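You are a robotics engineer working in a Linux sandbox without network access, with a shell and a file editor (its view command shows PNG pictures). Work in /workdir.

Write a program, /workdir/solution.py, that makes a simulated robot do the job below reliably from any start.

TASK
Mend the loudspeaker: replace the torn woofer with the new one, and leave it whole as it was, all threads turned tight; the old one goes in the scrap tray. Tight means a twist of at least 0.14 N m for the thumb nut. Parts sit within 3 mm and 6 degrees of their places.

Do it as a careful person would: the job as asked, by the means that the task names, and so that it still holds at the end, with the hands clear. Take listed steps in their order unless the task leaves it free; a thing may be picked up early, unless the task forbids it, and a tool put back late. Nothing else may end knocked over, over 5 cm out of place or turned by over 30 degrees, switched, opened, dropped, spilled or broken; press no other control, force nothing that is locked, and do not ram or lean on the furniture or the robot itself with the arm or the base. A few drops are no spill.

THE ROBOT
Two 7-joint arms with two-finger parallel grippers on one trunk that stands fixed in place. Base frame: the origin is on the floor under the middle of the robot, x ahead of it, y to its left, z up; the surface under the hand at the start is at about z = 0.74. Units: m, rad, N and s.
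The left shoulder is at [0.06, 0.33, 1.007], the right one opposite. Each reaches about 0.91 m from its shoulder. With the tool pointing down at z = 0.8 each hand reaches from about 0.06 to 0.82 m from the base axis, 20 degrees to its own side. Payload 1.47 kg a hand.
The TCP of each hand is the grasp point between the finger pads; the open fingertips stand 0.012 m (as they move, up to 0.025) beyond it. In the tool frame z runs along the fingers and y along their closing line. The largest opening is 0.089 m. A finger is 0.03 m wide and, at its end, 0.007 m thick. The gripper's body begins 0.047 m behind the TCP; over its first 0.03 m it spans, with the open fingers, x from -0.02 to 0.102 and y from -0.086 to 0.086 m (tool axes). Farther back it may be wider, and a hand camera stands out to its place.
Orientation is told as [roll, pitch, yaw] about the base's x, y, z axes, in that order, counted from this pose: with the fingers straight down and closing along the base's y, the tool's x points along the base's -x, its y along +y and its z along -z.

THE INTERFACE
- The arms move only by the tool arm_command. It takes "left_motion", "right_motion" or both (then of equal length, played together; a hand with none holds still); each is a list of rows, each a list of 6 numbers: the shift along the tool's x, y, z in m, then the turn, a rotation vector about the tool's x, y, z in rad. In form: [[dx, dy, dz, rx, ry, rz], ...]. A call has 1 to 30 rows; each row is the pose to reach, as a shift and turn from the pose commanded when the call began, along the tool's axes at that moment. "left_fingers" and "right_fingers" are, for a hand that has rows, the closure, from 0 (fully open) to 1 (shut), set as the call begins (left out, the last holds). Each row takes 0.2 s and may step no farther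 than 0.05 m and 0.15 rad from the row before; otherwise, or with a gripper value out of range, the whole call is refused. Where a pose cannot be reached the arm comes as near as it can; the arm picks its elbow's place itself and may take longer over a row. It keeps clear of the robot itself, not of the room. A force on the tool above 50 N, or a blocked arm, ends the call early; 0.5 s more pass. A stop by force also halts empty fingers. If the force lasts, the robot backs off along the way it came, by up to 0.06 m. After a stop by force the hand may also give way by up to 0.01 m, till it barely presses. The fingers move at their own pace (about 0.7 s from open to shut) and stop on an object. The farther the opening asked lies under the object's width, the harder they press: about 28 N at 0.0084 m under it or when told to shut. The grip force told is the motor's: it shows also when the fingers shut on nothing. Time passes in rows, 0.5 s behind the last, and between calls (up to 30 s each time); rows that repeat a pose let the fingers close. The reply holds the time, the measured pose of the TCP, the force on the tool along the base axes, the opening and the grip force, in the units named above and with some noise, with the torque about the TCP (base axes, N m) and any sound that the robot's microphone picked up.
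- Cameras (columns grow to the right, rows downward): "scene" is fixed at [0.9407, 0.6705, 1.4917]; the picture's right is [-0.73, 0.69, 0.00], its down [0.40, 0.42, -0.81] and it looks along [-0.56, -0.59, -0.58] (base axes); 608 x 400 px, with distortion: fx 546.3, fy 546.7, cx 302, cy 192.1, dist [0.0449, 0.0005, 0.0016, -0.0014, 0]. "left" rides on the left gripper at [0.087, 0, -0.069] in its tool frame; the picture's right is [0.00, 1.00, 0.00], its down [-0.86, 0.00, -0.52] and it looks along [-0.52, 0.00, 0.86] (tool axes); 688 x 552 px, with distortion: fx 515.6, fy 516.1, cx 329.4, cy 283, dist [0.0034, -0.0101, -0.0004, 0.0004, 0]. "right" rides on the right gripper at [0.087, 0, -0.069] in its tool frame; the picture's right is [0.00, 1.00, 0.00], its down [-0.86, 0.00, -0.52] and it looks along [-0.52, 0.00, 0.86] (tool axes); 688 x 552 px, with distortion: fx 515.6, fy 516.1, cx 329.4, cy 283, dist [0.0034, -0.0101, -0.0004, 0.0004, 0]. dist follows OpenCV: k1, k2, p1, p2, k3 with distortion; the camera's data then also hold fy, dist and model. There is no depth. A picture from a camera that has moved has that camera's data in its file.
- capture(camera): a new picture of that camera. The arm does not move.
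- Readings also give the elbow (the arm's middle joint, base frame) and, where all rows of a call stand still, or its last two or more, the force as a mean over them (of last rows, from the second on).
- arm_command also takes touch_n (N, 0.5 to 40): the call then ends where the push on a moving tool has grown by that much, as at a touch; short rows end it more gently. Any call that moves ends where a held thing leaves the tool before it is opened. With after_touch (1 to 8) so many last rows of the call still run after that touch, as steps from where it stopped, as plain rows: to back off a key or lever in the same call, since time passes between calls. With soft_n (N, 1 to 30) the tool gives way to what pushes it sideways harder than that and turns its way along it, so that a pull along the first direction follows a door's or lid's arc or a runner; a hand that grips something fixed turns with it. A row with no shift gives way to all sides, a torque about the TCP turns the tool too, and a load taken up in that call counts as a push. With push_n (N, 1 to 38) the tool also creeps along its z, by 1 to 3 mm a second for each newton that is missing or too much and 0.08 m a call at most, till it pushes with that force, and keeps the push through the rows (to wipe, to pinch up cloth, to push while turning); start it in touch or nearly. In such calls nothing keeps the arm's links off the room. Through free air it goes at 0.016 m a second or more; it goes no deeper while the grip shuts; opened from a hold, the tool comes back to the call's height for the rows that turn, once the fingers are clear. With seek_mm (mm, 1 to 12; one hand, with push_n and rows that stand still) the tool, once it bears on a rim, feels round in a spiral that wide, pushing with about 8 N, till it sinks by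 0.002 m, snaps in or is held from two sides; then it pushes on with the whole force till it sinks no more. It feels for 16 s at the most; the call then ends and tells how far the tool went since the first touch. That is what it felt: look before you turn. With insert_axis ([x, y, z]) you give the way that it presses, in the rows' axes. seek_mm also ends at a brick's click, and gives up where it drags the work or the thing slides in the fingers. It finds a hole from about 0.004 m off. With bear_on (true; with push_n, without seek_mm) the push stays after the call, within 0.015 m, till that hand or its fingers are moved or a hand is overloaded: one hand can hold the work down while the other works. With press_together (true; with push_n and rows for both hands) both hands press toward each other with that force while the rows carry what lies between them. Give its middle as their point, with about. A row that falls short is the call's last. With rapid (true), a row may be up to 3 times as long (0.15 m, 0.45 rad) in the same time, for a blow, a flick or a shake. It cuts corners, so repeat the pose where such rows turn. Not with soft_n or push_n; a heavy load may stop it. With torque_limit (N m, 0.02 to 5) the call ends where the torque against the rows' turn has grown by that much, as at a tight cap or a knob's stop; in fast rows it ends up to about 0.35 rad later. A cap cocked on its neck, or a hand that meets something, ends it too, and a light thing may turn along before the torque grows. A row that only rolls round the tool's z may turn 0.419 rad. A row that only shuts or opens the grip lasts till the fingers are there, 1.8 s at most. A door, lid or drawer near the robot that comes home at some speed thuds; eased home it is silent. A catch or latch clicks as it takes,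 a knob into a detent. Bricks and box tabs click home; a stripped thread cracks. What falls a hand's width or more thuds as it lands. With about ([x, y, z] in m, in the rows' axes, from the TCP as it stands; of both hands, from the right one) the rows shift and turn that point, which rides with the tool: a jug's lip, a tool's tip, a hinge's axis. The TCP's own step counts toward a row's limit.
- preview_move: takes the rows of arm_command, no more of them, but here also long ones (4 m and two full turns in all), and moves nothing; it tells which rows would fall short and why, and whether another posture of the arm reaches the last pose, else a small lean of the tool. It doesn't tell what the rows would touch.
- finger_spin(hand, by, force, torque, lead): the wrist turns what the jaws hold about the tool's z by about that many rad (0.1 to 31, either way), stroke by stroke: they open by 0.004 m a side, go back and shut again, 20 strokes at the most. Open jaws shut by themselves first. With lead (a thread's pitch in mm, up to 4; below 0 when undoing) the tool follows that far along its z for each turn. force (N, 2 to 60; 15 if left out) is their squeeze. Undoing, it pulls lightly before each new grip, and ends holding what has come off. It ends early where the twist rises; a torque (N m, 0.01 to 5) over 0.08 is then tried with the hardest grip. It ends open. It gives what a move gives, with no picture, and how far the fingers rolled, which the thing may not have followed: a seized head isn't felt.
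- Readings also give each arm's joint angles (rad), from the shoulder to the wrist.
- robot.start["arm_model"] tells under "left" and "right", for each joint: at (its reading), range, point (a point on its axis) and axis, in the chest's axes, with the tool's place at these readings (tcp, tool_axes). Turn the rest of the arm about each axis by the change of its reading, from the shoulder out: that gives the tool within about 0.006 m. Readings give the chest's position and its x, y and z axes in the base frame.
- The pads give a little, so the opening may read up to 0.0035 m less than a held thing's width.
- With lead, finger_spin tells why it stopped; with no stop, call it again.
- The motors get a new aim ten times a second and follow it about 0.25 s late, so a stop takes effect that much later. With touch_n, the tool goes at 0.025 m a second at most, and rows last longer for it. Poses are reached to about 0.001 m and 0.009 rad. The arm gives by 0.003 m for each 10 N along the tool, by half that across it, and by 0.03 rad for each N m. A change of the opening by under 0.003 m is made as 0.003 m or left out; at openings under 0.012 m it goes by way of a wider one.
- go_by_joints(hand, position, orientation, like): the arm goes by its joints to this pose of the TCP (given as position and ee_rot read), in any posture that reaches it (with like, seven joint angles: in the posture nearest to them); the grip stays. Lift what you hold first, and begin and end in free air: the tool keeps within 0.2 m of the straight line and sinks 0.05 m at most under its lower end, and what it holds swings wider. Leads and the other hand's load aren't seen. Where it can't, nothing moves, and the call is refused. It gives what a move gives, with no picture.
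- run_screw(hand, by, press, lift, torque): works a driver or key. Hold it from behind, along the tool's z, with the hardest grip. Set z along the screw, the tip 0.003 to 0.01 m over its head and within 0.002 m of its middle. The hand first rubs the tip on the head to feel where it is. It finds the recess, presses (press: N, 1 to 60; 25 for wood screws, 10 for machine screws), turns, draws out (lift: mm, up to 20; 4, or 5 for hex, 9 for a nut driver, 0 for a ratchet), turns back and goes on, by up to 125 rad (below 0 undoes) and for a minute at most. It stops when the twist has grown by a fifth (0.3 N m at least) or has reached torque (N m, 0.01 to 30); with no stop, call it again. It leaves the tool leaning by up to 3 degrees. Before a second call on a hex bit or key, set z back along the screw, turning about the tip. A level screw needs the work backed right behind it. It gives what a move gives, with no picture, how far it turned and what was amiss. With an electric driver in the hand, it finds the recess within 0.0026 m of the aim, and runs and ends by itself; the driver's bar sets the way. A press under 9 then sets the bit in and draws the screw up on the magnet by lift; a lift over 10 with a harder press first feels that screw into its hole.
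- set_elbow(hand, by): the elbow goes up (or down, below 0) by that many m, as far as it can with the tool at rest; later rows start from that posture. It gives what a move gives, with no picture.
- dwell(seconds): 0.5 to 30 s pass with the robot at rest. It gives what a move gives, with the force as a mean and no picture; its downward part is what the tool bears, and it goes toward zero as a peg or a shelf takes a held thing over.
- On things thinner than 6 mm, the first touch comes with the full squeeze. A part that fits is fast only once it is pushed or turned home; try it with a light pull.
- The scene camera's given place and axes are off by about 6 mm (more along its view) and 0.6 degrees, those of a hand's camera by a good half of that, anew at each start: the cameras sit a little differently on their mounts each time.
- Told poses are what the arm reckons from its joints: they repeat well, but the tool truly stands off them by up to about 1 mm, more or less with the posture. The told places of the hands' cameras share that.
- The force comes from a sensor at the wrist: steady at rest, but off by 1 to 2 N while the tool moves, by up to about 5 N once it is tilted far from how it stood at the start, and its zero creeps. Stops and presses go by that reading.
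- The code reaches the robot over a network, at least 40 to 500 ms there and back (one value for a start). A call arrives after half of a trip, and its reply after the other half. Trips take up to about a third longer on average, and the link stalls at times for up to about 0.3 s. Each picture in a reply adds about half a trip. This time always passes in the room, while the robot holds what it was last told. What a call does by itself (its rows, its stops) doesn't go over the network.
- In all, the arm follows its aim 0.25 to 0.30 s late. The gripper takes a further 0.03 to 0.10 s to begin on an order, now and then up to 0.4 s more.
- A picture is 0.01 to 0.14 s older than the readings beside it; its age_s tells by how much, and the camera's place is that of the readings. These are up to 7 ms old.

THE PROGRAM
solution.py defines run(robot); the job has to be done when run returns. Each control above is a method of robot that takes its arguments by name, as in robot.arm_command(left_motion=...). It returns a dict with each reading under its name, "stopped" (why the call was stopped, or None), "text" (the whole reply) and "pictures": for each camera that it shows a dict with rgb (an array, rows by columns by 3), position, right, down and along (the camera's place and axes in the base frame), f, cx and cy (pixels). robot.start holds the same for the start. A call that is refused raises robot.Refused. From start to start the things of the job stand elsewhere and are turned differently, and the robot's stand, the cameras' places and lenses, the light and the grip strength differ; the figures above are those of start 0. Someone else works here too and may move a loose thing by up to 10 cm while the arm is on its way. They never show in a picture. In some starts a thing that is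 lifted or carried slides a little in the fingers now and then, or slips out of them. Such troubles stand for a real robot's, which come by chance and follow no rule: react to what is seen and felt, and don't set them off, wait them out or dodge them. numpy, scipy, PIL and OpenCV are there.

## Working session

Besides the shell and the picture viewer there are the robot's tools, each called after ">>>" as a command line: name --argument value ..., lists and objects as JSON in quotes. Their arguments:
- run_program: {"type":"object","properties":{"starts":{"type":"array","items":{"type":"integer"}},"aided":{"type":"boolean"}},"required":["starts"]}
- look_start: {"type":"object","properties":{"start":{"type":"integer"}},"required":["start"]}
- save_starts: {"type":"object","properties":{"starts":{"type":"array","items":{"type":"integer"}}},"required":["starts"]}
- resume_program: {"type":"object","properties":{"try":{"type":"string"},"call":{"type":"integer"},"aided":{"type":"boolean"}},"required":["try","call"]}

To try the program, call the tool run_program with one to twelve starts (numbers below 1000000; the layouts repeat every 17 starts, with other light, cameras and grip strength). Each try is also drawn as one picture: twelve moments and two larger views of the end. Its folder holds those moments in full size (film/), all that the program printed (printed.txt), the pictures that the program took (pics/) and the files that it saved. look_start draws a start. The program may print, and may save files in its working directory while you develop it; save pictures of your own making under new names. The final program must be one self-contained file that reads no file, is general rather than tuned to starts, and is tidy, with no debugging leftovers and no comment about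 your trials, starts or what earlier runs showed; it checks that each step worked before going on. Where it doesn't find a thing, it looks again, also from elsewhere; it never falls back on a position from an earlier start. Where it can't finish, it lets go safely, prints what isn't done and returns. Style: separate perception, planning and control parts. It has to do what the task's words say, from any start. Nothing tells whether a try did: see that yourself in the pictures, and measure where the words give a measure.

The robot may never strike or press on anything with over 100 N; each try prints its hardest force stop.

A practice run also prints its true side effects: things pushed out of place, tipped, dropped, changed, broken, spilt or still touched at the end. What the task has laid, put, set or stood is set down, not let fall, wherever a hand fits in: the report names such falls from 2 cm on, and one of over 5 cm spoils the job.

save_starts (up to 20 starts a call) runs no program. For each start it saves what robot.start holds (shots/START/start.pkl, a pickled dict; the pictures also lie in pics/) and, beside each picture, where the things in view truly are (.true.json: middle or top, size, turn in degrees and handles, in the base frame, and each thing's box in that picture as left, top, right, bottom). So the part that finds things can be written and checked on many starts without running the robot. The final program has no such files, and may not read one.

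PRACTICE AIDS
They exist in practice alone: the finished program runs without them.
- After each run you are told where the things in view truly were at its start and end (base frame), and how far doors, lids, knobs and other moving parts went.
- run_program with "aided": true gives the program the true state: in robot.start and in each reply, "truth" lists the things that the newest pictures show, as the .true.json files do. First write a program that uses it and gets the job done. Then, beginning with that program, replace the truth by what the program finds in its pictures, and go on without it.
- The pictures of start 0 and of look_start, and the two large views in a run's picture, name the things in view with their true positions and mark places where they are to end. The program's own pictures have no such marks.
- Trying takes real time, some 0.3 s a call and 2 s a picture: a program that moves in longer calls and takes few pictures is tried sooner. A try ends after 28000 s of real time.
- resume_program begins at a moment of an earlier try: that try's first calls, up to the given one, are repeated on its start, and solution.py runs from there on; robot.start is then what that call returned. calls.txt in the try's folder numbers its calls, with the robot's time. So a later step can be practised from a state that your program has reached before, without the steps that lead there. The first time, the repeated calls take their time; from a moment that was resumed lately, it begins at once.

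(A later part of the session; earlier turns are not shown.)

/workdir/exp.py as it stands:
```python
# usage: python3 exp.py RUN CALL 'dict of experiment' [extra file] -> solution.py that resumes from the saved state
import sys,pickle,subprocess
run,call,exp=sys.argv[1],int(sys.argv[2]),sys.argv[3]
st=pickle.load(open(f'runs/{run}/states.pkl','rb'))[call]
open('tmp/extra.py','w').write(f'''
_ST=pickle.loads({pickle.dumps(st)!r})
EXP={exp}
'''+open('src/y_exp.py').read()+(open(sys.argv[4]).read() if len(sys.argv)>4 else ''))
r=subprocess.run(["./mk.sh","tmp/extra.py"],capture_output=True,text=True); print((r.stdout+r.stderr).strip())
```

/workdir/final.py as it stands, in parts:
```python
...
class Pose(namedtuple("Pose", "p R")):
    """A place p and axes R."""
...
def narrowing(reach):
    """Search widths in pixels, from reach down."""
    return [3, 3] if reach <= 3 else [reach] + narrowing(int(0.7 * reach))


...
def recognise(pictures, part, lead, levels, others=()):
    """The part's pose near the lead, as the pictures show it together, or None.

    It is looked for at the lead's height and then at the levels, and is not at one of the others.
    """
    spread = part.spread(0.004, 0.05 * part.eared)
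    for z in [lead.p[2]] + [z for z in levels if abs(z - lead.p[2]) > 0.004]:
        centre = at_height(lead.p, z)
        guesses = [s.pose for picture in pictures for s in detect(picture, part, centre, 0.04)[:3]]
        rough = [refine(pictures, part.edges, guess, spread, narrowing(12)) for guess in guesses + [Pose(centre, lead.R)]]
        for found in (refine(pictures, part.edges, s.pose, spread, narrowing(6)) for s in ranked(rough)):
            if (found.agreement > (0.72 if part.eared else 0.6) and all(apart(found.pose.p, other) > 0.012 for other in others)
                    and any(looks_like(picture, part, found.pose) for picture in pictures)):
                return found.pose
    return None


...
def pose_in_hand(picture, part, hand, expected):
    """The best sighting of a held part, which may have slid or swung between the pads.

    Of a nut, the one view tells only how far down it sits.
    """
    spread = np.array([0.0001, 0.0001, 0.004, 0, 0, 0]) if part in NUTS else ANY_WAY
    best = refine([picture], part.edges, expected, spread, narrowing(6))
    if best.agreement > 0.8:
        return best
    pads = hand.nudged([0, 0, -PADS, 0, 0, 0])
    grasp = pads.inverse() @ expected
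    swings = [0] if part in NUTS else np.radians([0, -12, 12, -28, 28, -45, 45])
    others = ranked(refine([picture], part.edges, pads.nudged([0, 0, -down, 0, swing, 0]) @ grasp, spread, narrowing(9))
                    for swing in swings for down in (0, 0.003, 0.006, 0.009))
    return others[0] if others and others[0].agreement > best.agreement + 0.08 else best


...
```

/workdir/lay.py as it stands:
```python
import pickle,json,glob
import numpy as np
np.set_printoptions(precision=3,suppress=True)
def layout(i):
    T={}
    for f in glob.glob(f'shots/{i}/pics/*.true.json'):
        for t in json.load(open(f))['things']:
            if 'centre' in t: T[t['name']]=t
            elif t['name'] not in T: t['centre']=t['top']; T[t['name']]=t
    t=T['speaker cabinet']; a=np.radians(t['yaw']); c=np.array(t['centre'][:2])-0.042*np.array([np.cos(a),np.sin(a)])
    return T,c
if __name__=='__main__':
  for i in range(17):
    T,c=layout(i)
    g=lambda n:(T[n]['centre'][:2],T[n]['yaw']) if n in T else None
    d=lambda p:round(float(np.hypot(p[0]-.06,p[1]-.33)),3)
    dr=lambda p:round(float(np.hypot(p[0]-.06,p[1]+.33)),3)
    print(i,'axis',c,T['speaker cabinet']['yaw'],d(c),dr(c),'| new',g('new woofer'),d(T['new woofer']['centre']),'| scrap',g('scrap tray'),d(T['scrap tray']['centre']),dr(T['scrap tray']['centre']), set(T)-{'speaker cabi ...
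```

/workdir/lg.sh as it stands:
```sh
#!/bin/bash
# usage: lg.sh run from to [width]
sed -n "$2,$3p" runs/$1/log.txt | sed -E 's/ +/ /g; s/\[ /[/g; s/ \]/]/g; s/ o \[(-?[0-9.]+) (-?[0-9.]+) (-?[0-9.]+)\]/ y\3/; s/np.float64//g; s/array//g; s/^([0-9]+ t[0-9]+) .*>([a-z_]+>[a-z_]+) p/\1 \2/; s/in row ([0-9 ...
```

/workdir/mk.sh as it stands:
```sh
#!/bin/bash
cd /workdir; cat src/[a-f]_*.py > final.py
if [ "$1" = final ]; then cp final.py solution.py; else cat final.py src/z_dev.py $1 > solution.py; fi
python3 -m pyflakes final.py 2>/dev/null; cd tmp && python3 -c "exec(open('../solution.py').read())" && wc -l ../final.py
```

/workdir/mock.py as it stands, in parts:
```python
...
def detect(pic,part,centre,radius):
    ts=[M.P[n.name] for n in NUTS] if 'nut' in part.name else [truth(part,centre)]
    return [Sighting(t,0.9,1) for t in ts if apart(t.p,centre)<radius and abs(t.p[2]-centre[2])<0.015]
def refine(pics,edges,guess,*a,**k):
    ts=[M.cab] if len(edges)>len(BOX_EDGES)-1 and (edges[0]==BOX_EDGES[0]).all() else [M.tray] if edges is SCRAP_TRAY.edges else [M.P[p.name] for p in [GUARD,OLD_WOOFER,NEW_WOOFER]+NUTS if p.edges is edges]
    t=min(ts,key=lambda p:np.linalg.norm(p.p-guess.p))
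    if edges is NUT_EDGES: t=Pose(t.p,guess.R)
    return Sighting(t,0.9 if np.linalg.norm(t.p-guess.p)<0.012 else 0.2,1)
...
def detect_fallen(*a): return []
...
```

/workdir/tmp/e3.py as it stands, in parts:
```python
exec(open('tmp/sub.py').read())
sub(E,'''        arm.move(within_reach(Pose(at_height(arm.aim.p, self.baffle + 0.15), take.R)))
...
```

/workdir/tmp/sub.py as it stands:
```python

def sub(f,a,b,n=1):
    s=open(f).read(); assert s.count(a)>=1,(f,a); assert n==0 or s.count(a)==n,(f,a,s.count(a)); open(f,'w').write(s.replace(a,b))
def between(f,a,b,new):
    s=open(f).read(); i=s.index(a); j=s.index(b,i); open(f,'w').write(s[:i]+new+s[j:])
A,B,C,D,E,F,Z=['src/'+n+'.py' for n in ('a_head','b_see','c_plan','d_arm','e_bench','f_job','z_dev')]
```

```bash
cd /workdir; ./lg.sh 025_start56 14 95 200 | grep -v "nut_on_stud\|pic"
```

```text
8 t683 two_views>view [0.5367 0.2237 1.0652] y-2.051 F [-0.8 0.4 0.6] Mz -0.02 w 0.0888 q7 1.314 es 0.00 
 # recognise ('new woofer', '[(([0.5075, 0.3008, 0.8117]), -78.0, 68)]', None)
10 t692 survey>view [0.5184 0.2641 1.082] y-1.056 F [-0.8 0.1 0.5] Mz -0.01 w 0.0888 q7 2.217 es -0.00 
 # detect_fallen [(([0.5055, 0.3151, 0.7931]), 1.21, 0.85)]
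12 t714 two_views>view [0.4854 0.3325 0.9808] y-0.703 F [0. 0. 1.] Mz -0.02 w 0.0888 q7 2.419 es -0.01 
14 t718 two_views>view [0.5197 0.3386 0.9799] y-2.103 F [-0.8 0.2 0.7] Mz -0.01 w 0.0888 q7 1.018 es -0.00 
 # recognise ('new woofer', 'p [0.5058 0.3139 0.7923] y 23.5 tilt 68.0 | err mm [-1.8 13.1 -19.4] true yaw -78.0 tilt 68', 0.96)
16 t722 survey>view [0.6263 0.3117 1.0823] y-0.926 F [0. 0.3 1.] Mz -0.02 w 0.0888 q7 2.253 es 0.00 
18 t727 survey>view [0.6909 0.2833 1.0814] y-3.034 F [-1. -0.1 0.7] Mz -0.03 w 0.0888 q7 0.248 es 0.01 
20 t731 survey>view [0.6338 0.2411 1.0818] y1.148 F [-0.3 -0.2 0.] Mz -0.02 w 0.0888 q7 -1.676 es 0.05 
 # free_place [0.6054 0.4588 0.7399]
 # lying_grips [[3.14, -0.6], [-0.0, 0.9], [-0.0, 0.6], [-0.0, 1.2], [3.14, -0.3], [-0.0, 0.3]]
23 t740 close_on>feel [0.4972 0.3586 0.8706] y1.761 F [0.8 0. 0.] Mz -0.1 w 0.0349 q7 -2.131 es 0.04 
24 t742 close_on>feel [0.4974 0.3575 0.8405] y1.761 F [0.9 0.2 0.4] Mz -0.09 w 0.0349 q7 -2.154 es 0.05 
26 t743 close_on>settle [0.4978 0.351 0.8275] y1.761 F [0.8 0.1 0.4] Mz -0.1 w 0.0349 q7 -2.159 es 0.06 
27 t744 close_on>settle [0.4983 0.3502 0.8278] y1.77 F [0.7 -0.1 0.3] Mz -0.07 w 0.0349 q7 -2.155 es 0.06 
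28 t746 close_on>feel [0.5013 0.336 0.8069] y1.77 F [0.7 -0.1 0.] Mz -0.07 w 0.0349 q7 -2.159 es 0.07 
29 t747 close_on>settle [0.5012 0.3361 0.807] y1.761 F [0.8 0.1 0.1] Mz -0.09 w 0.0349 q7 -2.162 es 0.07 
30 t748 grip>fingers [0.5008 0.3368 0.8073] y1.761 F [1.06 -0.13 0.07] Mz -0.1 w 0.0239 q7 -2.164 es 0.07 
 # close_on ('new woofer', 'moved', ([-0.5, 0.3, -0.5]))
 # pose_in_hand ('new woofer', 'p [0.5052 0.3144 0.7922] y -79.1 tilt 68.2 | err mm [-2.5 13.5 -19.5] true yaw -79.0 tilt 68', 'a 0.70', 'change', ([0.4, -0. , 0.3]), (0.3))
33 t753 fit>set_right p [0.5009 0.3362 0.8628] y1.757 F [0.6 -0.3 -4.6] Mz -0.07 w 0.0239 q7 -2.108 es 0.04 
 # pose_in_hand ('new woofer', 'p [0.505 0.3151 0.8456] y -79.5 tilt 22.8 | err mm [-1.8 7.2 -5.1] true yaw -80.0 tilt 23', 'a 0.98', 'change', ([-2.4, 0. , 0.4]), (45.2))
 # check_hold SLID
35 t756 set_down>carry [0.5003 0.3372 0.9725] y1.759 F [1. -0.4 -4.8] Mz -0.1 w 0.0239 q7 -1.995 es -0.00 
36 t760 set_down>carry [0.5932 0.4551 0.9727] y-2.887 F [0. -0.2 -3.2] Mz -0.03 w 0.0239 q7 0.136 es 0.03 
37 t765 carry>feel [0.5929 0.4552 0.8644] y-2.887 F [0.3 0.1 -3.5] Mz -0.03 w 0.0239 q7 0.264 es 0.05 
38 t766 carry>feel [0.593 0.4551 0.8552] y-2.887 F [0.4 -0.1 -3.3] Mz -0.02 w 0.0239 q7 0.278 es 0.06 
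 # pose_in_hand ('new woofer', 'p [0.6062 0.458 0.831] y 14.3 tilt 0.1 | err mm [-0. -0.3 -0.7] true yaw 14.0 tilt 0', 'a 0.98', 'change', ([0.3, -0.5, -0.]), (0.2))
 # check_hold False
40 t769 set_down>feel [0.593 0.4557 0.8271] y-2.887 F [0.3 0.2 -3.6] Mz -0.04 w 0.0239 q7 0.337 es 0.07 
41 t772 lower_on>feel [0.5936 0.4557 0.8195] y-2.887 F [0.4 -0.2 -2.3] Mz -0.04 w 0.0239 q7 0.351 es 0.07 STOP row 11 (left hand): the force on the tool changed by as muc 
42 t773 let_go>fingers [0.5944 0.4559 0.8207] y-2.889 F [0.98 -0.16 0.79] Mz -0.04 w 0.0344 q7 0.351 es 0.07 
43 t774 set_down>let_go [0.5867 0.4537 0.854] y-2.887 F [0.1 0.2 0.9] Mz -0.05 w 0.0344 q7 0.284 es 0.06 
-- pass after call 43
44 t776 two_views>view [0.5867 0.4539 0.9801] y-2.887 F [0.4 -0.1 0.5] Mz -0.03 w 0.0344 q7 0.106 es 0.02 
45 t779 two_views>view [0.5989 0.1247 0.9795] y-2.192 F [0.2 0.2 0.7] Mz -0.03 w 0.0888 q7 1.541 es 0.07 
47 t784 two_views>view [0.6011 0.1328 0.9796] y1.485 F [-0.1 0.2 0.6] Mz -0.03 w 0.0888 q7 -0.888 es 0.13 
 # recognise ('cabinet', 'p [0.6002 0.1286 0.862] y -76.4 tilt 0.0 | err mm [-0.4 -0.3 0.] true yaw -77.0 tilt 0', 0.94)
 # cabinet_exactly ('p [0.6 0.1288 0.8619] y -76.4 tilt 0.0 | err mm [-0.5 -0.1 -0.1] true yaw -77.0 tilt 0', ([-0.2, 0.2, 0.]))
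49 t791 two_views>view [0.6177 0.4358 0.9809] y2.077 F [-0.5 -0.2 0.6] Mz -0.02 w 0.0888 q7 -0.866 es 0.12 
51 t796 two_views>view [0.6063 0.4846 0.9798] y-1.607 F [-0.4 -0.1 0.9] Mz -0.02 w 0.0888 q7 1.447 es 0.06 
 # recognise ('new woofer', 'p [0.6058 0.4585 0.7956] y 14.4 tilt 0.2 | err mm [-0.4 0.2 -0.1] true yaw 14.0 tilt 0', 0.99)
54 t806 close_on>feel [0.6052 0.4577 0.8716] y-2.884 F [0. -0.2 0.5] Mz -0.03 w 0.0349 q7 0.375 es 0.10 
55 t807 close_on>feel [0.6052 0.4578 0.8615] y-2.884 F [-0.6 -0.3 0.9] Mz -0.02 w 0.0349 q7 0.382 es 0.10 
57 t808 close_on>settle [0.6057 0.4585 0.8469] y-2.894 F [-0.9 0.3 0.7] Mz -0.03 w 0.0349 q7 0.384 es 0.10 
58 t811 close_on>feel [0.6055 0.4591 0.8219] y-2.894 F [-0.6 -0.4 0.8] Mz -0.03 w 0.0349 q7 0.401 es 0.11 
59 t812 close_on>settle [0.606 0.4583 0.8211] y-2.892 F [-0.1 0. 0.6] Mz -0.03 w 0.0349 q7 0.403 es 0.11 
60 t813 grip>fingers [0.606 0.4588 0.8211] y-2.883 F [-0.21 0.45 0.67] Mz -0.01 w 0.0239 q7 0.41 es 0.11 
 # close_on ('new woofer', 'moved', ([-0.2, -0.1, 0.1]))
 # pose_in_hand ('new woofer', 'p [0.6058 0.458 0.7954] y 14.4 tilt 0.1 | err mm [-0.4 -0.4 -1.3] true yaw 14.0 tilt 0', 'a 0.97', 'change', ([0. , -0.8, -0.2]), (0.1))
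63 t817 seat>carry [0.6058 0.4586 0.9729] y-2.885 F [-0.3 0.4 -3.8] Mz -0.02 w 0.0239 q7 0.304 es 0.09 
64 t821 seat>carry [0.6014 0.1295 0.9739] y1.819 F [-0.1 0.7 -3.6] Mz -0.03 w 0.0239 q7 -0.562 es 0.12 
 # pose_in_hand ('new woofer', 'p [0.6004 0.1285 0.9483] y -76.3 tilt 0.5 | err mm [0.1 0.7 -1.4] true yaw -76.0 tilt 0', 'a 0.96', 'change', ([0.9, -0.4, 0.1]), (0.1))
 # check_hold False
66 t826 seat>feel [0.6008 0.1283 0.9047] y1.819 F [0. 0.3 -3.7] Mz -0.02 w 0.0239 q7 -0.524 es 0.13 
```

```bash
cd /workdir; python3 - <<'EOF'
exec(open('tmp/sub.py').read())
sub(B,"np.radians([0, -12, 12, -28, 28, -45, 45])","np.radians([0, -12, 12, -28, 28, -45, 45, -62, 62])")
EOF
python3 exp.py 013_start56 53 "dict(passes=4,steps=1)"
```

```text
1596 ../final.py
```

>>> resume_program --try "013_start56" --call 389 --aided true

```text
start 56: the program ran to its end; ended at 856 s after 33 calls; force stops 0; side effects: none; picture: runs/026_start56/film.png
truly, at the start (base frame, m): speaker cabinet middle [0.61, 0.088, 0.807], turned -76.0 degrees; new woofer middle [0.428, 0.401, 0.781], turned -74.0 degrees; wire guard middle [0.602, 0.122, 0.884], turned -76.0 degrees; thumb nut middle [0.614, 0.068, 0.877], turned -76.0 degrees; thumb nut middle [0.645, 0.172, 0.877], turned -76.0 degrees; thumb nut middle [0.54, 0.147, 0.877], turned -76.0 degrees; torn woofer middle [0.602, 0.122, 0.843], turned -76.0 degrees; scrap tray top [0.391, -0.197, 0.744], turned -128.0 degrees; scrap tray middle [0.391, -0.197, 0.752], turned -128.0 degrees; blue spares tray middle [0.426, 0.408, 0.746], turned -74.0 degrees
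truly, at the end (base frame, m): speaker cabinet middle [0.61, 0.088, 0.807], turned -77.0 degrees; new woofer middle [0.602, 0.122, 0.843], turned -77.0 degrees; wire guard middle [0.602, 0.121, 0.884], turned -77.0 degrees; thumb nut middle [0.657, 0.061, 0.871], turned 135.0 degrees; thumb nut middle [0.641, 0.202, 0.871], turned -36.0 degrees; thumb nut middle [0.53, 0.176, 0.871], turned -28.0 degrees; torn woofer middle [0.397, -0.202, 0.781], turned -60.0 degrees; scrap tray top [0.391, -0.197, 0.744], turned -128.0 degrees; blue spares tray middle [0.426, 0.408, 0.746], turned -74.0 degrees; scrap tray middle [0.391, -0.197, 0.752], turned -128.0 degrees
done: fitting the guard
```

```bash
cd /workdir; python3 exp.py 014_start56 24 "dict(passes=4,steps=1)"
```

```text
1596 ../final.py
```

>>> resume_program --try "014_start56" --call 360 --aided true

```text
start 56: the program ran to its end; ended at 805 s after 34 calls; force stops 0; side effects: none; picture: runs/027_start56/film.png
truly, at the start (base frame, m): speaker cabinet middle [0.61, 0.088, 0.807], turned -76.0 degrees; new woofer middle [0.428, 0.401, 0.781], turned -74.0 degrees; wire guard middle [0.602, 0.122, 0.884], turned -76.0 degrees; thumb nut middle [0.614, 0.068, 0.877], turned -76.0 degrees; thumb nut middle [0.645, 0.172, 0.877], turned -76.0 degrees; thumb nut middle [0.54, 0.147, 0.877], turned -76.0 degrees; torn woofer middle [0.602, 0.122, 0.843], turned -76.0 degrees; scrap tray top [0.391, -0.197, 0.744], turned -128.0 degrees; scrap tray middle [0.391, -0.197, 0.752], turned -128.0 degrees; blue spares tray middle [0.426, 0.408, 0.746], turned -74.0 degrees
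truly, at the end (base frame, m): speaker cabinet middle [0.61, 0.088, 0.807], turned -77.0 degrees; new woofer middle [0.602, 0.122, 0.843], turned -77.0 degrees; wire guard middle [0.602, 0.122, 0.884], turned -77.0 degrees; thumb nut middle [0.657, 0.061, 0.871], turned 135.0 degrees; thumb nut middle [0.641, 0.202, 0.871], turned -36.0 degrees; thumb nut middle [0.53, 0.176, 0.871], turned -28.0 degrees; torn woofer middle [0.397, -0.202, 0.781], turned -60.0 degrees; scrap tray top [0.391, -0.197, 0.744], turned -128.0 degrees; blue spares tray middle [0.426, 0.408, 0.746], turned -74.0 degrees; scrap tray middle [0.391, -0.197, 0.752], turned -128.0 degrees
done: fitting the guard
```

```bash
cd /workdir; python3 exp.py 017_start56 54 "dict(passes=4,steps=1)"
```

```text
1596 ../final.py
```

>>> resume_program --try "017_start56" --call 357 --aided true

```text
start 56: the program ran to its end; ended at 1125 s after 112 calls; force stops 0; side effects: none; picture: runs/028_start56/film.png
truly, at the start (base frame, m): speaker cabinet middle [0.61, 0.088, 0.807], turned -76.0 degrees; new woofer middle [0.428, 0.401, 0.781], turned -74.0 degrees; wire guard middle [0.602, 0.122, 0.884], turned -76.0 degrees; thumb nut middle [0.614, 0.068, 0.877], turned -76.0 degrees; thumb nut middle [0.645, 0.172, 0.877], turned -76.0 degrees; thumb nut middle [0.54, 0.147, 0.877], turned -76.0 degrees; torn woofer middle [0.602, 0.122, 0.843], turned -76.0 degrees; scrap tray top [0.391, -0.197, 0.744], turned -128.0 degrees; scrap tray middle [0.391, -0.197, 0.752], turned -128.0 degrees; blue spares tray middle [0.426, 0.408, 0.746], turned -74.0 degrees
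truly, at the end (base frame, m): speaker cabinet middle [0.61, 0.088, 0.807], turned -77.0 degrees; new woofer middle [0.602, 0.121, 0.843], turned -76.0 degrees; thumb nut middle [0.657, 0.061, 0.871], turned 135.0 degrees; thumb nut middle [0.641, 0.202, 0.871], turned -36.0 degrees; thumb nut middle [0.53, 0.176, 0.871], turned -28.0 degrees; torn woofer middle [0.397, -0.202, 0.781], turned -60.0 degrees; scrap tray top [0.391, -0.197, 0.744], turned -128.0 degrees; blue spares tray middle [0.426, 0.408, 0.746], turned -74.0 degrees; scrap tray middle [0.391, -0.197, 0.752], turned -128.0 degrees
Trouble: something is in the way under the new woofer.
Trouble: something is in the way under the new woofer.
done: fitting the new woofer
```

```bash
cd /workdir; python3 exp.py 019_start56 22 "dict(passes=4,steps=1)"
```

```text
1596 ../final.py
```

>>> resume_program --try "019_start56" --call 325 --aided true

```text
start 56: the program ran to its end; ended at 982 s after 103 calls; force stops 0; side effects: none; picture: runs/029_start56/film.png
truly, at the start (base frame, m): speaker cabinet middle [0.61, 0.088, 0.807], turned -76.0 degrees; new woofer middle [0.428, 0.401, 0.781], turned -74.0 degrees; wire guard middle [0.602, 0.122, 0.884], turned -76.0 degrees; thumb nut middle [0.614, 0.068, 0.877], turned -76.0 degrees; thumb nut middle [0.645, 0.172, 0.877], turned -76.0 degrees; thumb nut middle [0.54, 0.147, 0.877], turned -76.0 degrees; torn woofer middle [0.602, 0.122, 0.843], turned -76.0 degrees; scrap tray top [0.391, -0.197, 0.744], turned -128.0 degrees; scrap tray middle [0.391, -0.197, 0.752], turned -128.0 degrees; blue spares tray middle [0.426, 0.408, 0.746], turned -74.0 degrees
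truly, at the end (base frame, m): speaker cabinet middle [0.609, 0.087, 0.807], turned -76.0 degrees; new woofer middle [0.601, 0.12, 0.843], turned -76.0 degrees; thumb nut middle [0.657, 0.06, 0.871], turned 136.0 degrees; thumb nut middle [0.639, 0.201, 0.871], turned -36.0 degrees; thumb nut middle [0.53, 0.175, 0.871], turned -27.0 degrees; torn woofer middle [0.397, -0.202, 0.781], turned -60.0 degrees; scrap tray top [0.391, -0.197, 0.744], turned -128.0 degrees; blue spares tray middle [0.426, 0.408, 0.746], turned -74.0 degrees; scrap tray middle [0.391, -0.197, 0.752], turned -128.0 degrees
done: fitting the new woofer
```

```bash
cd /workdir; python3 exp.py 020_start56 27 "dict(passes=4,steps=1)"
```

```text
1596 ../final.py
```

>>> resume_program --try "020_start56" --call 330 --aided true

```text
start 56: the program ran to its end; ended at 758 s after 36 calls; force stops 0; side effects: none; picture: runs/030_start56/film.png
truly, at the start (base frame, m): speaker cabinet middle [0.61, 0.088, 0.807], turned -76.0 degrees; new woofer middle [0.428, 0.401, 0.781], turned -74.0 degrees; wire guard middle [0.602, 0.122, 0.884], turned -76.0 degrees; thumb nut middle [0.614, 0.068, 0.877], turned -76.0 degrees; thumb nut middle [0.645, 0.172, 0.877], turned -76.0 degrees; thumb nut middle [0.54, 0.147, 0.877], turned -76.0 degrees; torn woofer middle [0.602, 0.122, 0.843], turned -76.0 degrees; scrap tray top [0.391, -0.197, 0.744], turned -128.0 degrees; scrap tray middle [0.391, -0.197, 0.752], turned -128.0 degrees; blue spares tray middle [0.426, 0.408, 0.746], turned -74.0 degrees
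truly, at the end (base frame, m): speaker cabinet middle [0.61, 0.088, 0.807], turned -77.0 degrees; new woofer middle [0.602, 0.122, 0.843], turned -77.0 degrees; thumb nut middle [0.657, 0.061, 0.871], turned 135.0 degrees; thumb nut middle [0.64, 0.202, 0.871], turned -36.0 degrees; thumb nut middle [0.529, 0.176, 0.871], turned -28.0 degrees; torn woofer middle [0.397, -0.202, 0.781], turned -60.0 degrees; scrap tray top [0.391, -0.197, 0.744], turned -128.0 degrees; blue spares tray middle [0.426, 0.408, 0.746], turned -74.0 degrees; scrap tray middle [0.391, -0.197, 0.752], turned -128.0 degrees
done: fitting the new woofer
```

```bash
cd /workdir; ./lg.sh 028_start56 14 130 190 | grep -v "nut_on_stud\|pic\|settle\|two_views"; echo; ./lg.sh 029_start56 14 120 190 | grep -v "nut_on_stud\|pic\|settle\|two_views"
```

```text
 # recognise ('new woofer', '[(([0.4597, 0.2356, 0.7987]), -41.0, 70)]', None)
10 t762 survey>view [0.5007 0.326 1.0794] y-1.468 F [-0.1 -0.1 1.] Mz -0.03 w 0.0888 q7 1.677 es -0.00 
11 t763 survey>view [0.4969 0.3306 1.0826] y-0.916 F [0. 0.4 0.7] Mz -0.02 w 0.0888 q7 2.211 es -0.00 
 # detect_fallen []
13 t788 survey>view [0.5633 0.3026 1.0824] y-3.016 F [0. 0.4 1.5] Mz -0.02 w 0.0888 q7 0.182 es 0.00 
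 # detect_fallen []
15 t811 survey>view [0.5055 0.2601 1.0824] y1.168 F [-0.6 0.5 0.6] Mz -0.03 w 0.0888 q7 -1.827 es -0.00 
 # detect_fallen []
17 t834 survey>scene [0.4001 0.3604 1.2001] y-3.056 F [-0.1 0.1 0.7] Mz -0.03 w 0.0888 q7 -0.063 es -0.02 
 # detect_fallen []
19 t856 survey>view [0.5586 0.436 1.112] y-0.716 F [-0.3 0.2 0.9] Mz -0.02 w 0.0888 q7 2.238 es 0.01 
 # detect_fallen []
21 t877 survey>view [0.582 0.1523 1.1123] y-1.245 F [0.2 0.9 0.7] Mz -0.02 w 0.0888 q7 2.328 es 0.03 
 # detect_fallen []
23 t898 survey>view [0.5014 -0.0954 1.1129] y-1.667 F [-0.1 -0.4 0.3] Mz -0.01 w 0.0888 q7 2.372 es 0.02 
 # detect_fallen []
25 t921 survey>view [0.3794 -0.1446 1.1139] y2.159 F [-0.2 -0.1 1.6] Mz -0.02 w 0.0888 q7 0.267 es 0.07 
 # detect_fallen [(([0.4549, 0.218 , 0.7905]), 1.2, 0.95), (([0.4548, 0.2173, 0.7911]), 1.2, 0.94), (([0.4548, 0.2173, 0.7911]), 1.2, 0.94)]
 # recognise ('new woofer', 'p [0.455 0.2184 0.7908] y 31.0 tilt 69.5 | err mm [-4.7 -17.2 -7.9] true yaw -41.0 tilt 70', 0.95)
31 t953 survey>view [0.5526 0.273 1.0447] y-2.735 F [-0.1 -0.1 0.7] Mz -0.02 w 0.0888 q7 0.689 es 0.05 
32 t957 survey>view [0.6255 0.3129 1.0824] y-0.925 F [0.2 -0.2 0.9] Mz -0.02 w 0.0888 q7 2.433 es 0.06 
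34 t962 survey>view [0.6906 0.2839 1.0827] y-3.032 F [0.1 -0.4 0.4] Mz -0.02 w 0.0888 q7 0.396 es 0.03 
36 t966 survey>view [0.6331 0.2421 1.0833] y1.152 F [-0.1 0.3 1.] Mz -0.03 w 0.0888 q7 -1.415 es 0.11 
 # free_place [0.6054 0.4591 0.7399]
 # lying_grips [[2.35, 0.3], [2.35, 0.6], [5.49, -0.3], [5.49, -0.6], [2.35, 0.9], [2.35, 1.2]]
39 t975 close_on>feel [0.4342 0.1671 0.872] y1.196 F [-0.8 -0.2 -1.2] Mz -0.12 w 0.0344 q7 -0.447 es 0.06 
40 t977 close_on>feel [0.4344 0.1673 0.8269] y1.196 F [-0.4 -0.2 -0.7] Mz -0.09 w 0.0344 q7 -0.365 es 0.07 
45 t983 close_on>feel [0.4463 0.1963 0.8031] y1.175 F [-0.7 -0.5 -0.8] Mz -0.1 w 0.0344 q7 -0.368 es 0.07 
46 t984 grip>fingers [0.4462 0.1961 0.8032] y1.175 F [-0.78 -0.38 -0.74] Mz -0.1 w 0.0239 q7 -0.367 es 0.07 
 # close_on ('new woofer', 'moved', ([-0.1, -0.1, 0.1]))
 # pose_in_hand ('new woofer', 'p [0.4548 0.2182 0.7908] y -40.7 tilt 69.6 | err mm [-5.9 -17.4 -7.9] true yaw -41.0 tilt 70', 'a 0.94', 'change', ([-0.2, -0.2, 0.1]), (0.3))
49 t988 fit>set_right p [0.4458 0.1969 0.8588] y1.173 F [-0.8 -0.8 -5.1] Mz -0.09 w 0.0239 q7 -0.476 es 0.06 
 # pose_in_hand ('new woofer', 'p [0.4551 0.2183 0.8423] y -59.4 tilt 41.0 | err mm [-4.4 -9.8 -4.4] true yaw -60.0 tilt 38', 'a 0.41', 'change', ([3.6, -2.1, -1.]), (28.7))
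 # check_hold False
51 t991 set_down>carry [0.4459 0.196 0.9745] y1.178 F [-0.3 -0.5 -5.7] Mz -0.06 w 0.0239 q7 -0.768 es 0.02 
52 t996 set_down>carry [0.5838 0.4264 0.9748] y3.126 F [0.7 -0.3 -3.9] Mz -0.02 w 0.0239 q7 -0.023 es 0.06 
53 t998 set_down>carry [0.6027 0.4573 0.975] y-2.89 F [0.8 -0.9 -3.9] Mz 0.02 w 0.0239 q7 0.227 es 0.05 
54 t1003 carry>feel [0.603 0.4576 0.8676] y-2.894 F [0.8 -0.6 -4.] Mz 0.0 w 0.0239 q7 0.442 es 0.08 
55 t1004 carry>feel [0.6029 0.4586 0.8577] y-2.892 F [0.7 -0.2 -3.4] Mz -0.02 w 0.0239 q7 0.48 es 0.09 
 # pose_in_hand ('new woofer', 'p [0.6108 0.4599 0.8325] y 64.0 tilt 28.3 | err mm [-5.1 -1.8 -4.2] true yaw 64.0 tilt 31', 'a 0.43', 'change', ([3. , -3.8, 1.4]), (28.5))
 # check_hold False
57 t1008 set_down>feel [0.603 0.4581 0.8315] y-2.892 F [0.8 0. -0.4] Mz -0.01 w 0.0239 q7 0.541 es 0.09 
58 t1009 lower_on>feel [0.6025 0.4575 0.8316] y-2.892 F [0.5 -0.5 -0.5] Mz 0.01 w 0.0239 q7 0.543 es 0.09 STOP row 3 (left hand): the force on the tool changed by as much 
59 t1010 lower_on>feel [0.6025 0.4575 0.8316] y-2.892 F [1.4 -0.4 -1.8] Mz 0.01 w 0.0239 q7 0.545 es 0.09 STOP row 4 (left hand): the force on the tool changed by as much 
TROUBLE 59 something is in the way under the new woofer
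60 t1013 set_down>carry [0.6023 0.4582 0.9738] y-2.892 F [0.3 -0.5 -4.2] Mz 0.0 w 0.0239 q7 0.227 es 0.05 
61 t1014 set_down>carry [0.6025 0.4587 0.9748] y-2.891 F [0.8 -0.8 -3.9] Mz 0.01 w 0.0239 q7 0.215 es 0.05 
62 t1019 carry>feel [0.6023 0.4583 0.8673] y-2.891 F [1. -0.8 -4.1] Mz 0.0 w 0.0239 q7 0.447 es 0.08 
63 t1020 carry>feel [0.6023 0.4582 0.857] y-2.891 F [0.5 -0.7 -3.9] Mz 0.0 w 0.0239 q7 0.469 es 0.09 
 # pose_in_hand ('new woofer', 'p [0.6097 0.4592 0.8321] y 62.7 tilt 28.4 | err mm [-5.2 -2.5 -3.6] true yaw 64.0 tilt 30', 'a 0.41', 'change', ([2.6, -3.3, 1.7]), (28.6))
 # check_hold False
65 t1024 set_down>feel [0.6026 0.4586 0.8315] y-2.889 F [0.9 -0.2 -1.1] Mz -0.01 w 0.0239 q7 0.524 es 0.09 STOP row 7 (left hand): the force on the tool changed by as much 
TROUBLE 65 something is in the way under the new woofer
66 t1027 set_down>carry [0.6025 0.4584 0.9747] y-2.891 F [0.8 -0.5 -3.9] Mz -0.01 w 0.0239 q7 0.213 es 0.05 
67 t1028 set_down>carry [0.6017 0.4574 0.9742] y-2.894 F [0.9 -0.2 -4.4] Mz -0.02 w 0.0239 q7 0.22 es 0.05 
68 t1033 carry>feel [0.6019 0.4582 0.8669] y-2.894 F [0.6 -1. -4.] Mz 0.01 w 0.0239 q7 0.442 es 0.08 
69 t1034 carry>feel [0.602 0.458 0.8577] y-2.894 F [0.7 -0.2 -3.6] Mz -0.02 w 0.0239 q7 0.463 es 0.08 
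 # pose_in_hand ('new woofer', 'p [0.6084 0.4594 0.8319] y 63.5 tilt 28.4 | err mm [-6.6 -2.3 -4.8] true yaw 64.0 tilt 30', 'a 0.48', 'change', ([2.2, -2.4, 0.8]), (28.4))
 # check_hold SLID
71 t1037 set_down>carry [0.6117 0.4607 0.8565] y-2.888 F [-0.6 0. -3.5] Mz -0.01 w 0.0239 q7 0.321 es 0.09 
72 t1039 set_down>feel [0.6112 0.461 0.8284] y-2.887 F [-0.4 -0.2 -3.8] Mz -0.01 w 0.0239 q7 0.332 es 0.09 
73 t1042 lower_on>feel [0.6117 0.4613 0.8211] y-2.887 F [0. 0.3 -1.6] Mz 0.0 w 0.0239 q7 0.333 es 0.10 STOP row 12 (left hand): the force on the tool changed by as muc 
74 t1044 let_go>fingers [0.6117 0.4613 0.8212] y-2.887 F [-0.37 0.32 0.26] Mz 0.0 w 0.0344 q7 0.333 es 0.10 
75 t1045 set_down>let_go [0.6176 0.4627 0.8557] y-2.887 F [-0.6 -0.1 0.9] Mz -0.02 w 0.0344 q7 0.311 es 0.09 
-- pass after call 75
76 t1047 mend_posture p [0.6173 0.463 0.9804] y-2.887 F [-0.4 -0.2 0.3] Mz -0.02 w 0.0344 q7 0.265 es 0.07 
77 t1050 mend_posture p [0.397 0.3609 1.1992] y-3.049 F [-0.1 -0.2 0.7] Mz -0.02 w 0.0884 q7 -0.344 es -0.11 
78 t1052 mend_posture p [0.4005 0.3603 1.1999] y-3.054 F [0.1 -0.4 0.7] Mz -0.02 w 0.0884 q7 0.0 es 0.00 
 # recognise ('cabinet', 'p [0.6003 0.1287 0.8618] y -76.4 tilt 0.0 | err mm [-0.2 -0.2 -0.2] true yaw -77.0 tilt 0', 0.96)
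 # cabinet_exactly ('p [0.6002 0.1289 0.8619] y -76.4 tilt 0.0 | err mm [-0.4 -0.1 -0.1] true yaw -77.0 tilt 0', ([-0.1, 0.1, 0.]))
 # recognise ('new woofer', 'p [0.6036 0.4583 0.796] y 60.1 tilt 0.2 | err mm [0.1 -0.6 0.3] true yaw 60.0 tilt 0', 0.98)
88 t1086 close_on>feel [0.6033 0.4582 0.8716] y-2.096 F [-0.1 -0.1 1.1] Mz -0.01 w 0.0349 q7 0.71 es -0.03 
89 t1087 close_on>feel [0.6034 0.4585 0.8623] y-2.096 F [0.2 0. 0.9] Mz -0.01 w 0.0349 q7 0.707 es -0.03 

 # recognise ('new woofer', '[(([0.5196, 0.261 , 0.8107]), -121.0, 68)]', None)
10 t691 survey>view [0.5432 0.2237 1.0821] y-1.119 F [-1. 0. 0.6] Mz -0.02 w 0.0888 q7 2.244 es 0.00 
 # detect_fallen []
12 t718 survey>view [0.6033 0.1831 1.0816] y3.065 F [-0.9 -0.1 0.7] Mz -0.02 w 0.0888 q7 0.236 es 0.01 
 # detect_fallen []
14 t743 survey>view [0.5384 0.1529 1.0825] y0.964 F [-0.1 0.5 0.8] Mz -0.02 w 0.0888 q7 -1.785 es 0.01 
 # detect_fallen []
16 t767 survey>scene [0.4 0.3586 1.2003] y-3.045 F [0.1 -0.2 0.2] Mz -0.02 w 0.0888 q7 -0.091 es -0.03 
 # detect_fallen [(([0.5182, 0.2832, 0.7947]), 1.2, 0.85), (([0.5185, 0.2834, 0.7952]), 1.21, 0.85), (([0.5171, 0.2846, 0.7942]), 1.26, 0.75)]
 # recognise ('new woofer', '[(([0.5196, 0.261 , 0.8107]), -121.0, 68)]', None)
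 # recognise ('new woofer', '[(([0.5196, 0.261 , 0.8107]), -121.0, 68)]', None)
26 t806 survey>view [0.558 0.4361 1.1121] y-0.708 F [0. -0.2 0.7] Mz -0.02 w 0.0888 q7 2.253 es 0.01 
 # recognise ('new woofer', '[(([0.5196, 0.261 , 0.8107]), -121.0, 68)]', None)
 # detect_fallen [(([0.5136, 0.2744, 0.7925]), 1.19, 0.95), (([0.5136, 0.2744, 0.7925]), 1.19, 0.95), (([0.5137, 0.2733, 0.7927]), 0.17, 0.73)]
 # recognise ('new woofer', 'p [0.5135 0.2746 0.7929] y 18.3 tilt 68.2 | err mm [-6.1 13.6 -17.8] true yaw -121.0 tilt 68', 0.95)
36 t848 survey>view [0.6252 0.3109 1.0828] y-0.93 F [-0.4 -0.1 0.9] Mz -0.02 w 0.0888 q7 2.34 es 0.03 
38 t853 survey>view [0.6908 0.2831 1.082] y-3.031 F [-0.3 -0.1 1.1] Mz -0.03 w 0.0888 q7 0.34 es 0.03 
40 t857 survey>view [0.6336 0.2402 1.0822] y1.154 F [0. -0.1 0.5] Mz -0.02 w 0.0888 q7 -1.518 es 0.09 
 # free_place [0.6098 0.4578 0.7399]
 # lying_grips [[3.51, -0.6], [0.36, 0.9], [0.36, 0.6], [3.51, -0.3], [0.36, 1.2], [0.36, 0.3]]
43 t865 close_on>feel [0.5018 0.3179 0.8713] y1.829 F [1.4 -0.1 -0.1] Mz -0.13 w 0.0344 q7 -1.414 es 0.19 
44 t867 close_on>feel [0.502 0.3181 0.8417] y1.829 F [1.3 -0.5 0.4] Mz -0.11 w 0.0344 q7 -1.433 es 0.19 
47 t871 close_on>feel [0.5074 0.2965 0.8075] y1.829 F [1.1 -0.2 -0.1] Mz -0.1 w 0.0344 q7 -1.412 es 0.20 
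48 t872 grip>fingers [0.5075 0.2966 0.8065] y1.831 F [1.25 -0.32 0.19] Mz -0.09 w 0.0239 q7 -1.412 es 0.20 
 # close_on ('new woofer', 'moved', ([-0.3, -0.1, -0.4]))
 # pose_in_hand ('new woofer', 'p [0.5132 0.2745 0.7919] y -121.0 tilt 68.3 | err mm [-6.5 13.5 -18.8] true yaw -121.0 tilt 68', 'a 0.72', 'change', ([-0.4, -0.4, -0.2]), (0.1))
51 t877 fit>set_right p [0.5074 0.2969 0.8628] y1.831 F [0.8 -0.3 -4.6] Mz -0.08 w 0.0239 q7 -1.395 es 0.18 
 # pose_in_hand ('new woofer', 'p [0.5133 0.2743 0.8462] y -99.2 tilt 39.9 | err mm [-2.5 8.4 -9.5] true yaw -97.0 tilt 34', 'a 0.48', 'change', ([-1.5, -0.4, -1.2]), (28.2))
 # check_hold SLID
53 t880 set_down>carry [0.5074 0.2968 0.9748] y1.831 F [1.2 -0.5 -4.5] Mz -0.1 w 0.0239 q7 -1.276 es 0.17 
54 t884 set_down>carry [0.6019 0.4557 0.9752] y-2.892 F [-0.1 0. -3.9] Mz -0.02 w 0.0239 q7 -0.323 es -0.11 
55 t889 carry>feel [0.6018 0.4561 0.8675] y-2.892 F [-0.1 0.3 -3.4] Mz -0.02 w 0.0239 q7 -0.384 es -0.13 
56 t890 carry>feel [0.602 0.4558 0.8573] y-2.892 F [-0.5 -0.1 -3.5] Mz -0.01 w 0.0239 q7 -0.38 es -0.12 
 # pose_in_hand ('new woofer', 'p [0.6091 0.4573 0.8311] y -3.9 tilt 5.9 | err mm [2.1 -0.2 -0.6] true yaw -4.0 tilt 6', 'a 0.97', 'change', ([0.1, -0.6, 1.5]), (6.1))
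 # check_hold SLID
58 t892 set_down>carry [0.5998 0.4556 0.8552] y-2.906 F [0.1 0. -3.6] Mz -0.02 w 0.0239 q7 -0.422 es -0.13 
59 t895 set_down>feel [0.5991 0.4557 0.8275] y-2.906 F [0.1 -0.2 -3.5] Mz -0.02 w 0.0239 q7 -0.449 es -0.13 
60 t898 lower_on>feel [0.5994 0.4562 0.821] y-2.906 F [0. -0.2 -1.9] Mz -0.02 w 0.0239 q7 -0.457 es -0.14 STOP row 10 (left hand): the force on the tool changed by as muc 
61 t899 let_go>fingers [0.5995 0.4562 0.8211] y-2.906 F [-0.22 -0.15 0.15] Mz -0.02 w 0.0344 q7 -0.457 es -0.14 
62 t900 set_down>let_go [0.5995 0.4553 0.8561] y-2.908 F [0. -0.1 1.] Mz -0.02 w 0.0344 q7 -0.431 es -0.13 
-- pass after call 62
63 t902 mend_posture p [0.5993 0.4554 0.9793] y-2.906 F [-0.4 0.1 0.8] Mz -0.01 w 0.0344 q7 -0.337 es -0.11 
64 t905 mend_posture p [0.3993 0.3611 1.1996] y-3.058 F [-0.5 0. 0.9] Mz -0.02 w 0.0888 q7 -0.445 es -0.13 
65 t907 mend_posture p [0.4003 0.3597 1.2002] y-3.051 F [-0.3 0.6 0.9] Mz -0.02 w 0.0888 q7 0.005 es 0.00 
 # recognise ('cabinet', 'p [0.5995 0.1275 0.8621] y -75.9 tilt 0.0 | err mm [0.6 -0.3 0.1] true yaw -76.0 tilt 0', 0.95)
 # cabinet_exactly ('p [0.5993 0.1276 0.8619] y -75.9 tilt 0.0 | err mm [0.5 -0.1 -0.1] true yaw -76.0 tilt 0', ([-0.1, 0.2, 0.]))
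 # recognise ('new woofer', 'p [0.6091 0.4582 0.7961] y -4.6 tilt 0.1 | err mm [0. -0.4 0.4] true yaw -5.0 tilt 0', 0.99)
75 t938 close_on>feel [0.6091 0.4576 0.8719] y3.065 F [-0.3 0.6 1.3] Mz -0.03 w 0.0349 q7 -0.227 es 0.02 
76 t939 close_on>feel [0.6092 0.4578 0.8625] y3.065 F [0.2 0.5 0.8] Mz -0.02 w 0.0349 q7 -0.225 es 0.02 
79 t943 close_on>feel [0.6095 0.4578 0.821] y3.065 F [-0.2 -0.1 1.] Mz -0.01 w 0.0349 q7 -0.213 es 0.03 
84 t948 grip>fingers [0.6094 0.4583 0.8222] y3.065 F [0.05 0.17 0.94] Mz -0.02 w 0.0239 q7 -0.206 es 0.02 
 # close_on ('new woofer', 'moved', ([0.1, -0.2, -0.1]))
 # pose_in_hand ('new woofer', 'p [0.609 0.458 0.7956] y -4.5 tilt 0.0 | err mm [-0. -0.6 -0.1] true yaw -5.0 tilt 0', 'a 0.98', 'change', ([-0.1, -0.4, -0.4]), (0.0))
```

```bash
cd /workdir; python3 - <<'EOF'
exec(open('tmp/sub.py').read())
sub(B,"np.radians([0, -12, 12, -28, 28, -45, 45, -62, 62])","np.radians(np.arange(-63, 64, 7))")
sub(B,'''        guesses = [s.pose for picture in pictures for s in detect(picture, part, centre, 0.04)[:3]]
        rough = [refine(pictures, part.edges, guess, spread, narrowing(12)) for guess in guesses + [Pose(centre, lead.R)]]
''','''        guesses = [s.pose for picture in pictures for s in detect(picture, part, centre, 0.04)[:3]]
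        if part.eared and lead.tilt > 0.1 and z == lead.p[2]:
            guesses += [s.pose for picture in pictures for s in detect_fallen(picture, part, [(z, lead.tilt)])[:2]]
        guesses.append(Pose(centre, lead.R))
        rough = [refine(pictures, part.edges, guess, spread, narrowing(12)) for guess in guesses]
''')
EOF
python3 exp.py 019_start56 22 "dict(passes=4,steps=1)"; python3 mock.py 0.002 2>&1 | grep -c "is mended"
```

```text
1599 ../final.py
17
```

>>> resume_program --try "019_start56" --call 325 --aided true

```text
start 56: the program ran to its end; ended at 907 s after 88 calls; force stops 0; side effects: none; picture: runs/031_start56/film.png
truly, at the start (base frame, m): speaker cabinet middle [0.61, 0.088, 0.807], turned -76.0 degrees; new woofer middle [0.428, 0.401, 0.781], turned -74.0 degrees; wire guard middle [0.602, 0.122, 0.884], turned -76.0 degrees; thumb nut middle [0.614, 0.068, 0.877], turned -76.0 degrees; thumb nut middle [0.645, 0.172, 0.877], turned -76.0 degrees; thumb nut middle [0.54, 0.147, 0.877], turned -76.0 degrees; torn woofer middle [0.602, 0.122, 0.843], turned -76.0 degrees; scrap tray top [0.391, -0.197, 0.744], turned -128.0 degrees; scrap tray middle [0.391, -0.197, 0.752], turned -128.0 degrees; blue spares tray middle [0.426, 0.408, 0.746], turned -74.0 degrees
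truly, at the end (base frame, m): speaker cabinet middle [0.609, 0.087, 0.807], turned -76.0 degrees; new woofer middle [0.601, 0.121, 0.843], turned -76.0 degrees; thumb nut middle [0.657, 0.06, 0.871], turned 136.0 degrees; thumb nut middle [0.639, 0.201, 0.871], turned -36.0 degrees; thumb nut middle [0.53, 0.175, 0.871], turned -27.0 degrees; torn woofer middle [0.397, -0.202, 0.781], turned -60.0 degrees; scrap tray top [0.391, -0.197, 0.744], turned -128.0 degrees; blue spares tray middle [0.426, 0.408, 0.746], turned -74.0 degrees; scrap tray middle [0.391, -0.197, 0.752], turned -128.0 degrees
done: fitting the new woofer
```

```bash
cd /workdir; grep "   #\|TROUBLE" runs/031_start56/log.txt | grep -v nut_on | cut -c1-200; ./mk.sh
```

```text
   # recognise ('cabinet', 'p [0.5997 0.1276 0.8621] y -75.7 tilt 0.0 | err mm [ 0.9 -0.2  0.1] true yaw -76.0 tilt 0', 0.93)
   # cabinet_exactly ('p [0.5998 0.1279 0.8619] y -75.7 tilt 0.0 | err mm [ 0.9  0.1 -0.1] true yaw -76.0 tilt 0', array([0. , 0.3, 0. ]))
   # recognise ('new woofer', '[(array([0.5196, 0.261 , 0.8107]), -121.0, 68)]', None)
   # detect_fallen []
   # detect_fallen []
   # detect_fallen []
   # detect_fallen [(array([0.5178, 0.2831, 0.794 ]), 1.21, 0.84), (array([0.5183, 0.2833, 0.795 ]), 1.21, 0.84), (array([0.5171, 0.2845, 0.794 ]), 1.26, 0.76)]
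   # detect_fallen [(array([0.5142, 0.2745, 0.793 ]), 1.19, 0.97), (array([0.5141, 0.2745, 0.793 ]), 1.19, 0.97), (array([0.504 , 0.2712, 0.7845]), 1.09, 0.42)]
   # detect_fallen [(array([0.5134, 0.2744, 0.7927]), 1.19, 0.96), (array([0.5134, 0.2744, 0.7927]), 1.19, 0.96), (array([0.5112, 0.2796, 0.7856]), 1.25, 0.43)]
   # recognise ('new woofer', 'p [0.5138 0.2741 0.7921] y 18.3 tilt 67.9 | err mm [ -5.8  13.1 -18.6] true yaw -121.0 tilt 68', 0.96)
   # free_place [0.6098 0.4579 0.7399]
   # lying_grips [[3.51, -0.6], [0.37, 0.9], [0.37, 0.6], [3.51, -0.3], [0.37, 1.2], [0.37, 0.3]]
   # close_on ('new woofer', 'moved', array([-1. ,  0.2, -0.8]))
   # pose_in_hand ('new woofer', 'p [0.5129 0.2745 0.7919] y -121.1 tilt 68.3 | err mm [ -6.7  13.5 -18.8] true yaw -121.0 tilt 68', 'a 0.70', 'change', array([0.5, 0.2, 0.4]), np.float64(0.4))
   # pose_in_hand ('new woofer', 'p [0.5122 0.275  0.8472] y -98.0 tilt 37.4 | err mm [-2.7 10.1 -9.5] true yaw -98.0 tilt 37', 'a 0.97', 'change', array([-0.8, -0.4,  0.4]), np.float64(30.7))
   # check_hold SLID
   # pose_in_hand ('new woofer', 'p [0.6111 0.4575 0.8305] y -4.9 tilt 0.4 | err mm [ 0.1 -0.1 -1.2] true yaw -5.0 tilt 0', 'a 0.97', 'change', array([ 0.9, -0.5,  0.2]), np.float64(0.2))
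   # check_hold False
   # recognise ('cabinet', 'p [0.5996 0.1276 0.8621] y -75.9 tilt 0.0 | err mm [ 0.7 -0.2  0.1] true yaw -76.0 tilt 0', 0.95)
   # cabinet_exactly ('p [0.5994 0.1277 0.8619] y -75.9 tilt 0.0 | err mm [ 0.5 -0.  -0.1] true yaw -76.0 tilt 0', array([-0.2,  0.2,  0. ]))
   # recognise ('new woofer', 'p [0.6113 0.458  0.796 ] y 115.1 tilt 0.2 | err mm [0.3 0.4 0.3] true yaw -5.0 tilt 0', 0.98)
   # close_on ('new woofer', 'moved', array([-0.1, -0.2, -0.1]))
   # pose_in_hand ('new woofer', 'p [0.611  0.457  0.7956] y -4.9 tilt 0.0 | err mm [-0.  -0.6 -0.1] true yaw -5.0 tilt 0', 'a 0.97', 'change', array([-0.2, -0.8, -0.3]), np.float64(0.0))
   # pose_in_hand ('new woofer', 'p [0.6009 0.1269 0.946 ] y -75.8 tilt 0.1 | err mm [-0.4  0.1 -0.7] true yaw -76.0 tilt 0', 'a 0.95', 'change', array([ 0.2,  0.4, -0.1]), np.float64(0.1))
   # check_hold False
   # pose_in_hand ('new woofer', 'p [0.6006 0.1275 0.8773] y -75.7 tilt 0.4 | err mm [ 0.3  0.7 -0.4] true yaw -76.0 tilt 0', 'a 0.94', 'change', array([ 0.4,  0.7, -0. ]), np.float64(0.4))
   # check_hold False
   # recognise ('cabinet', 'p [0.5998 0.1275 0.8621] y -75.8 tilt 0.0 | err mm [ 1.  -0.2  0.1] true yaw -76.0 tilt 0', 0.94)
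   # cabinet_exactly ('p [0.5997 0.1277 0.8619] y -75.8 tilt 0.0 | err mm [ 0.8 -0.  -0.1] true yaw -76.0 tilt 0', array([-0.2,  0.2,  0. ]))
   # recognise ('new woofer', 'p [0.5997 0.1278 0.8619] y 43.8 tilt 0.2 | err mm [ 0.4 -0.   0.2] true yaw -76.0 tilt 0', 0.95)
1599 ../final.py
```

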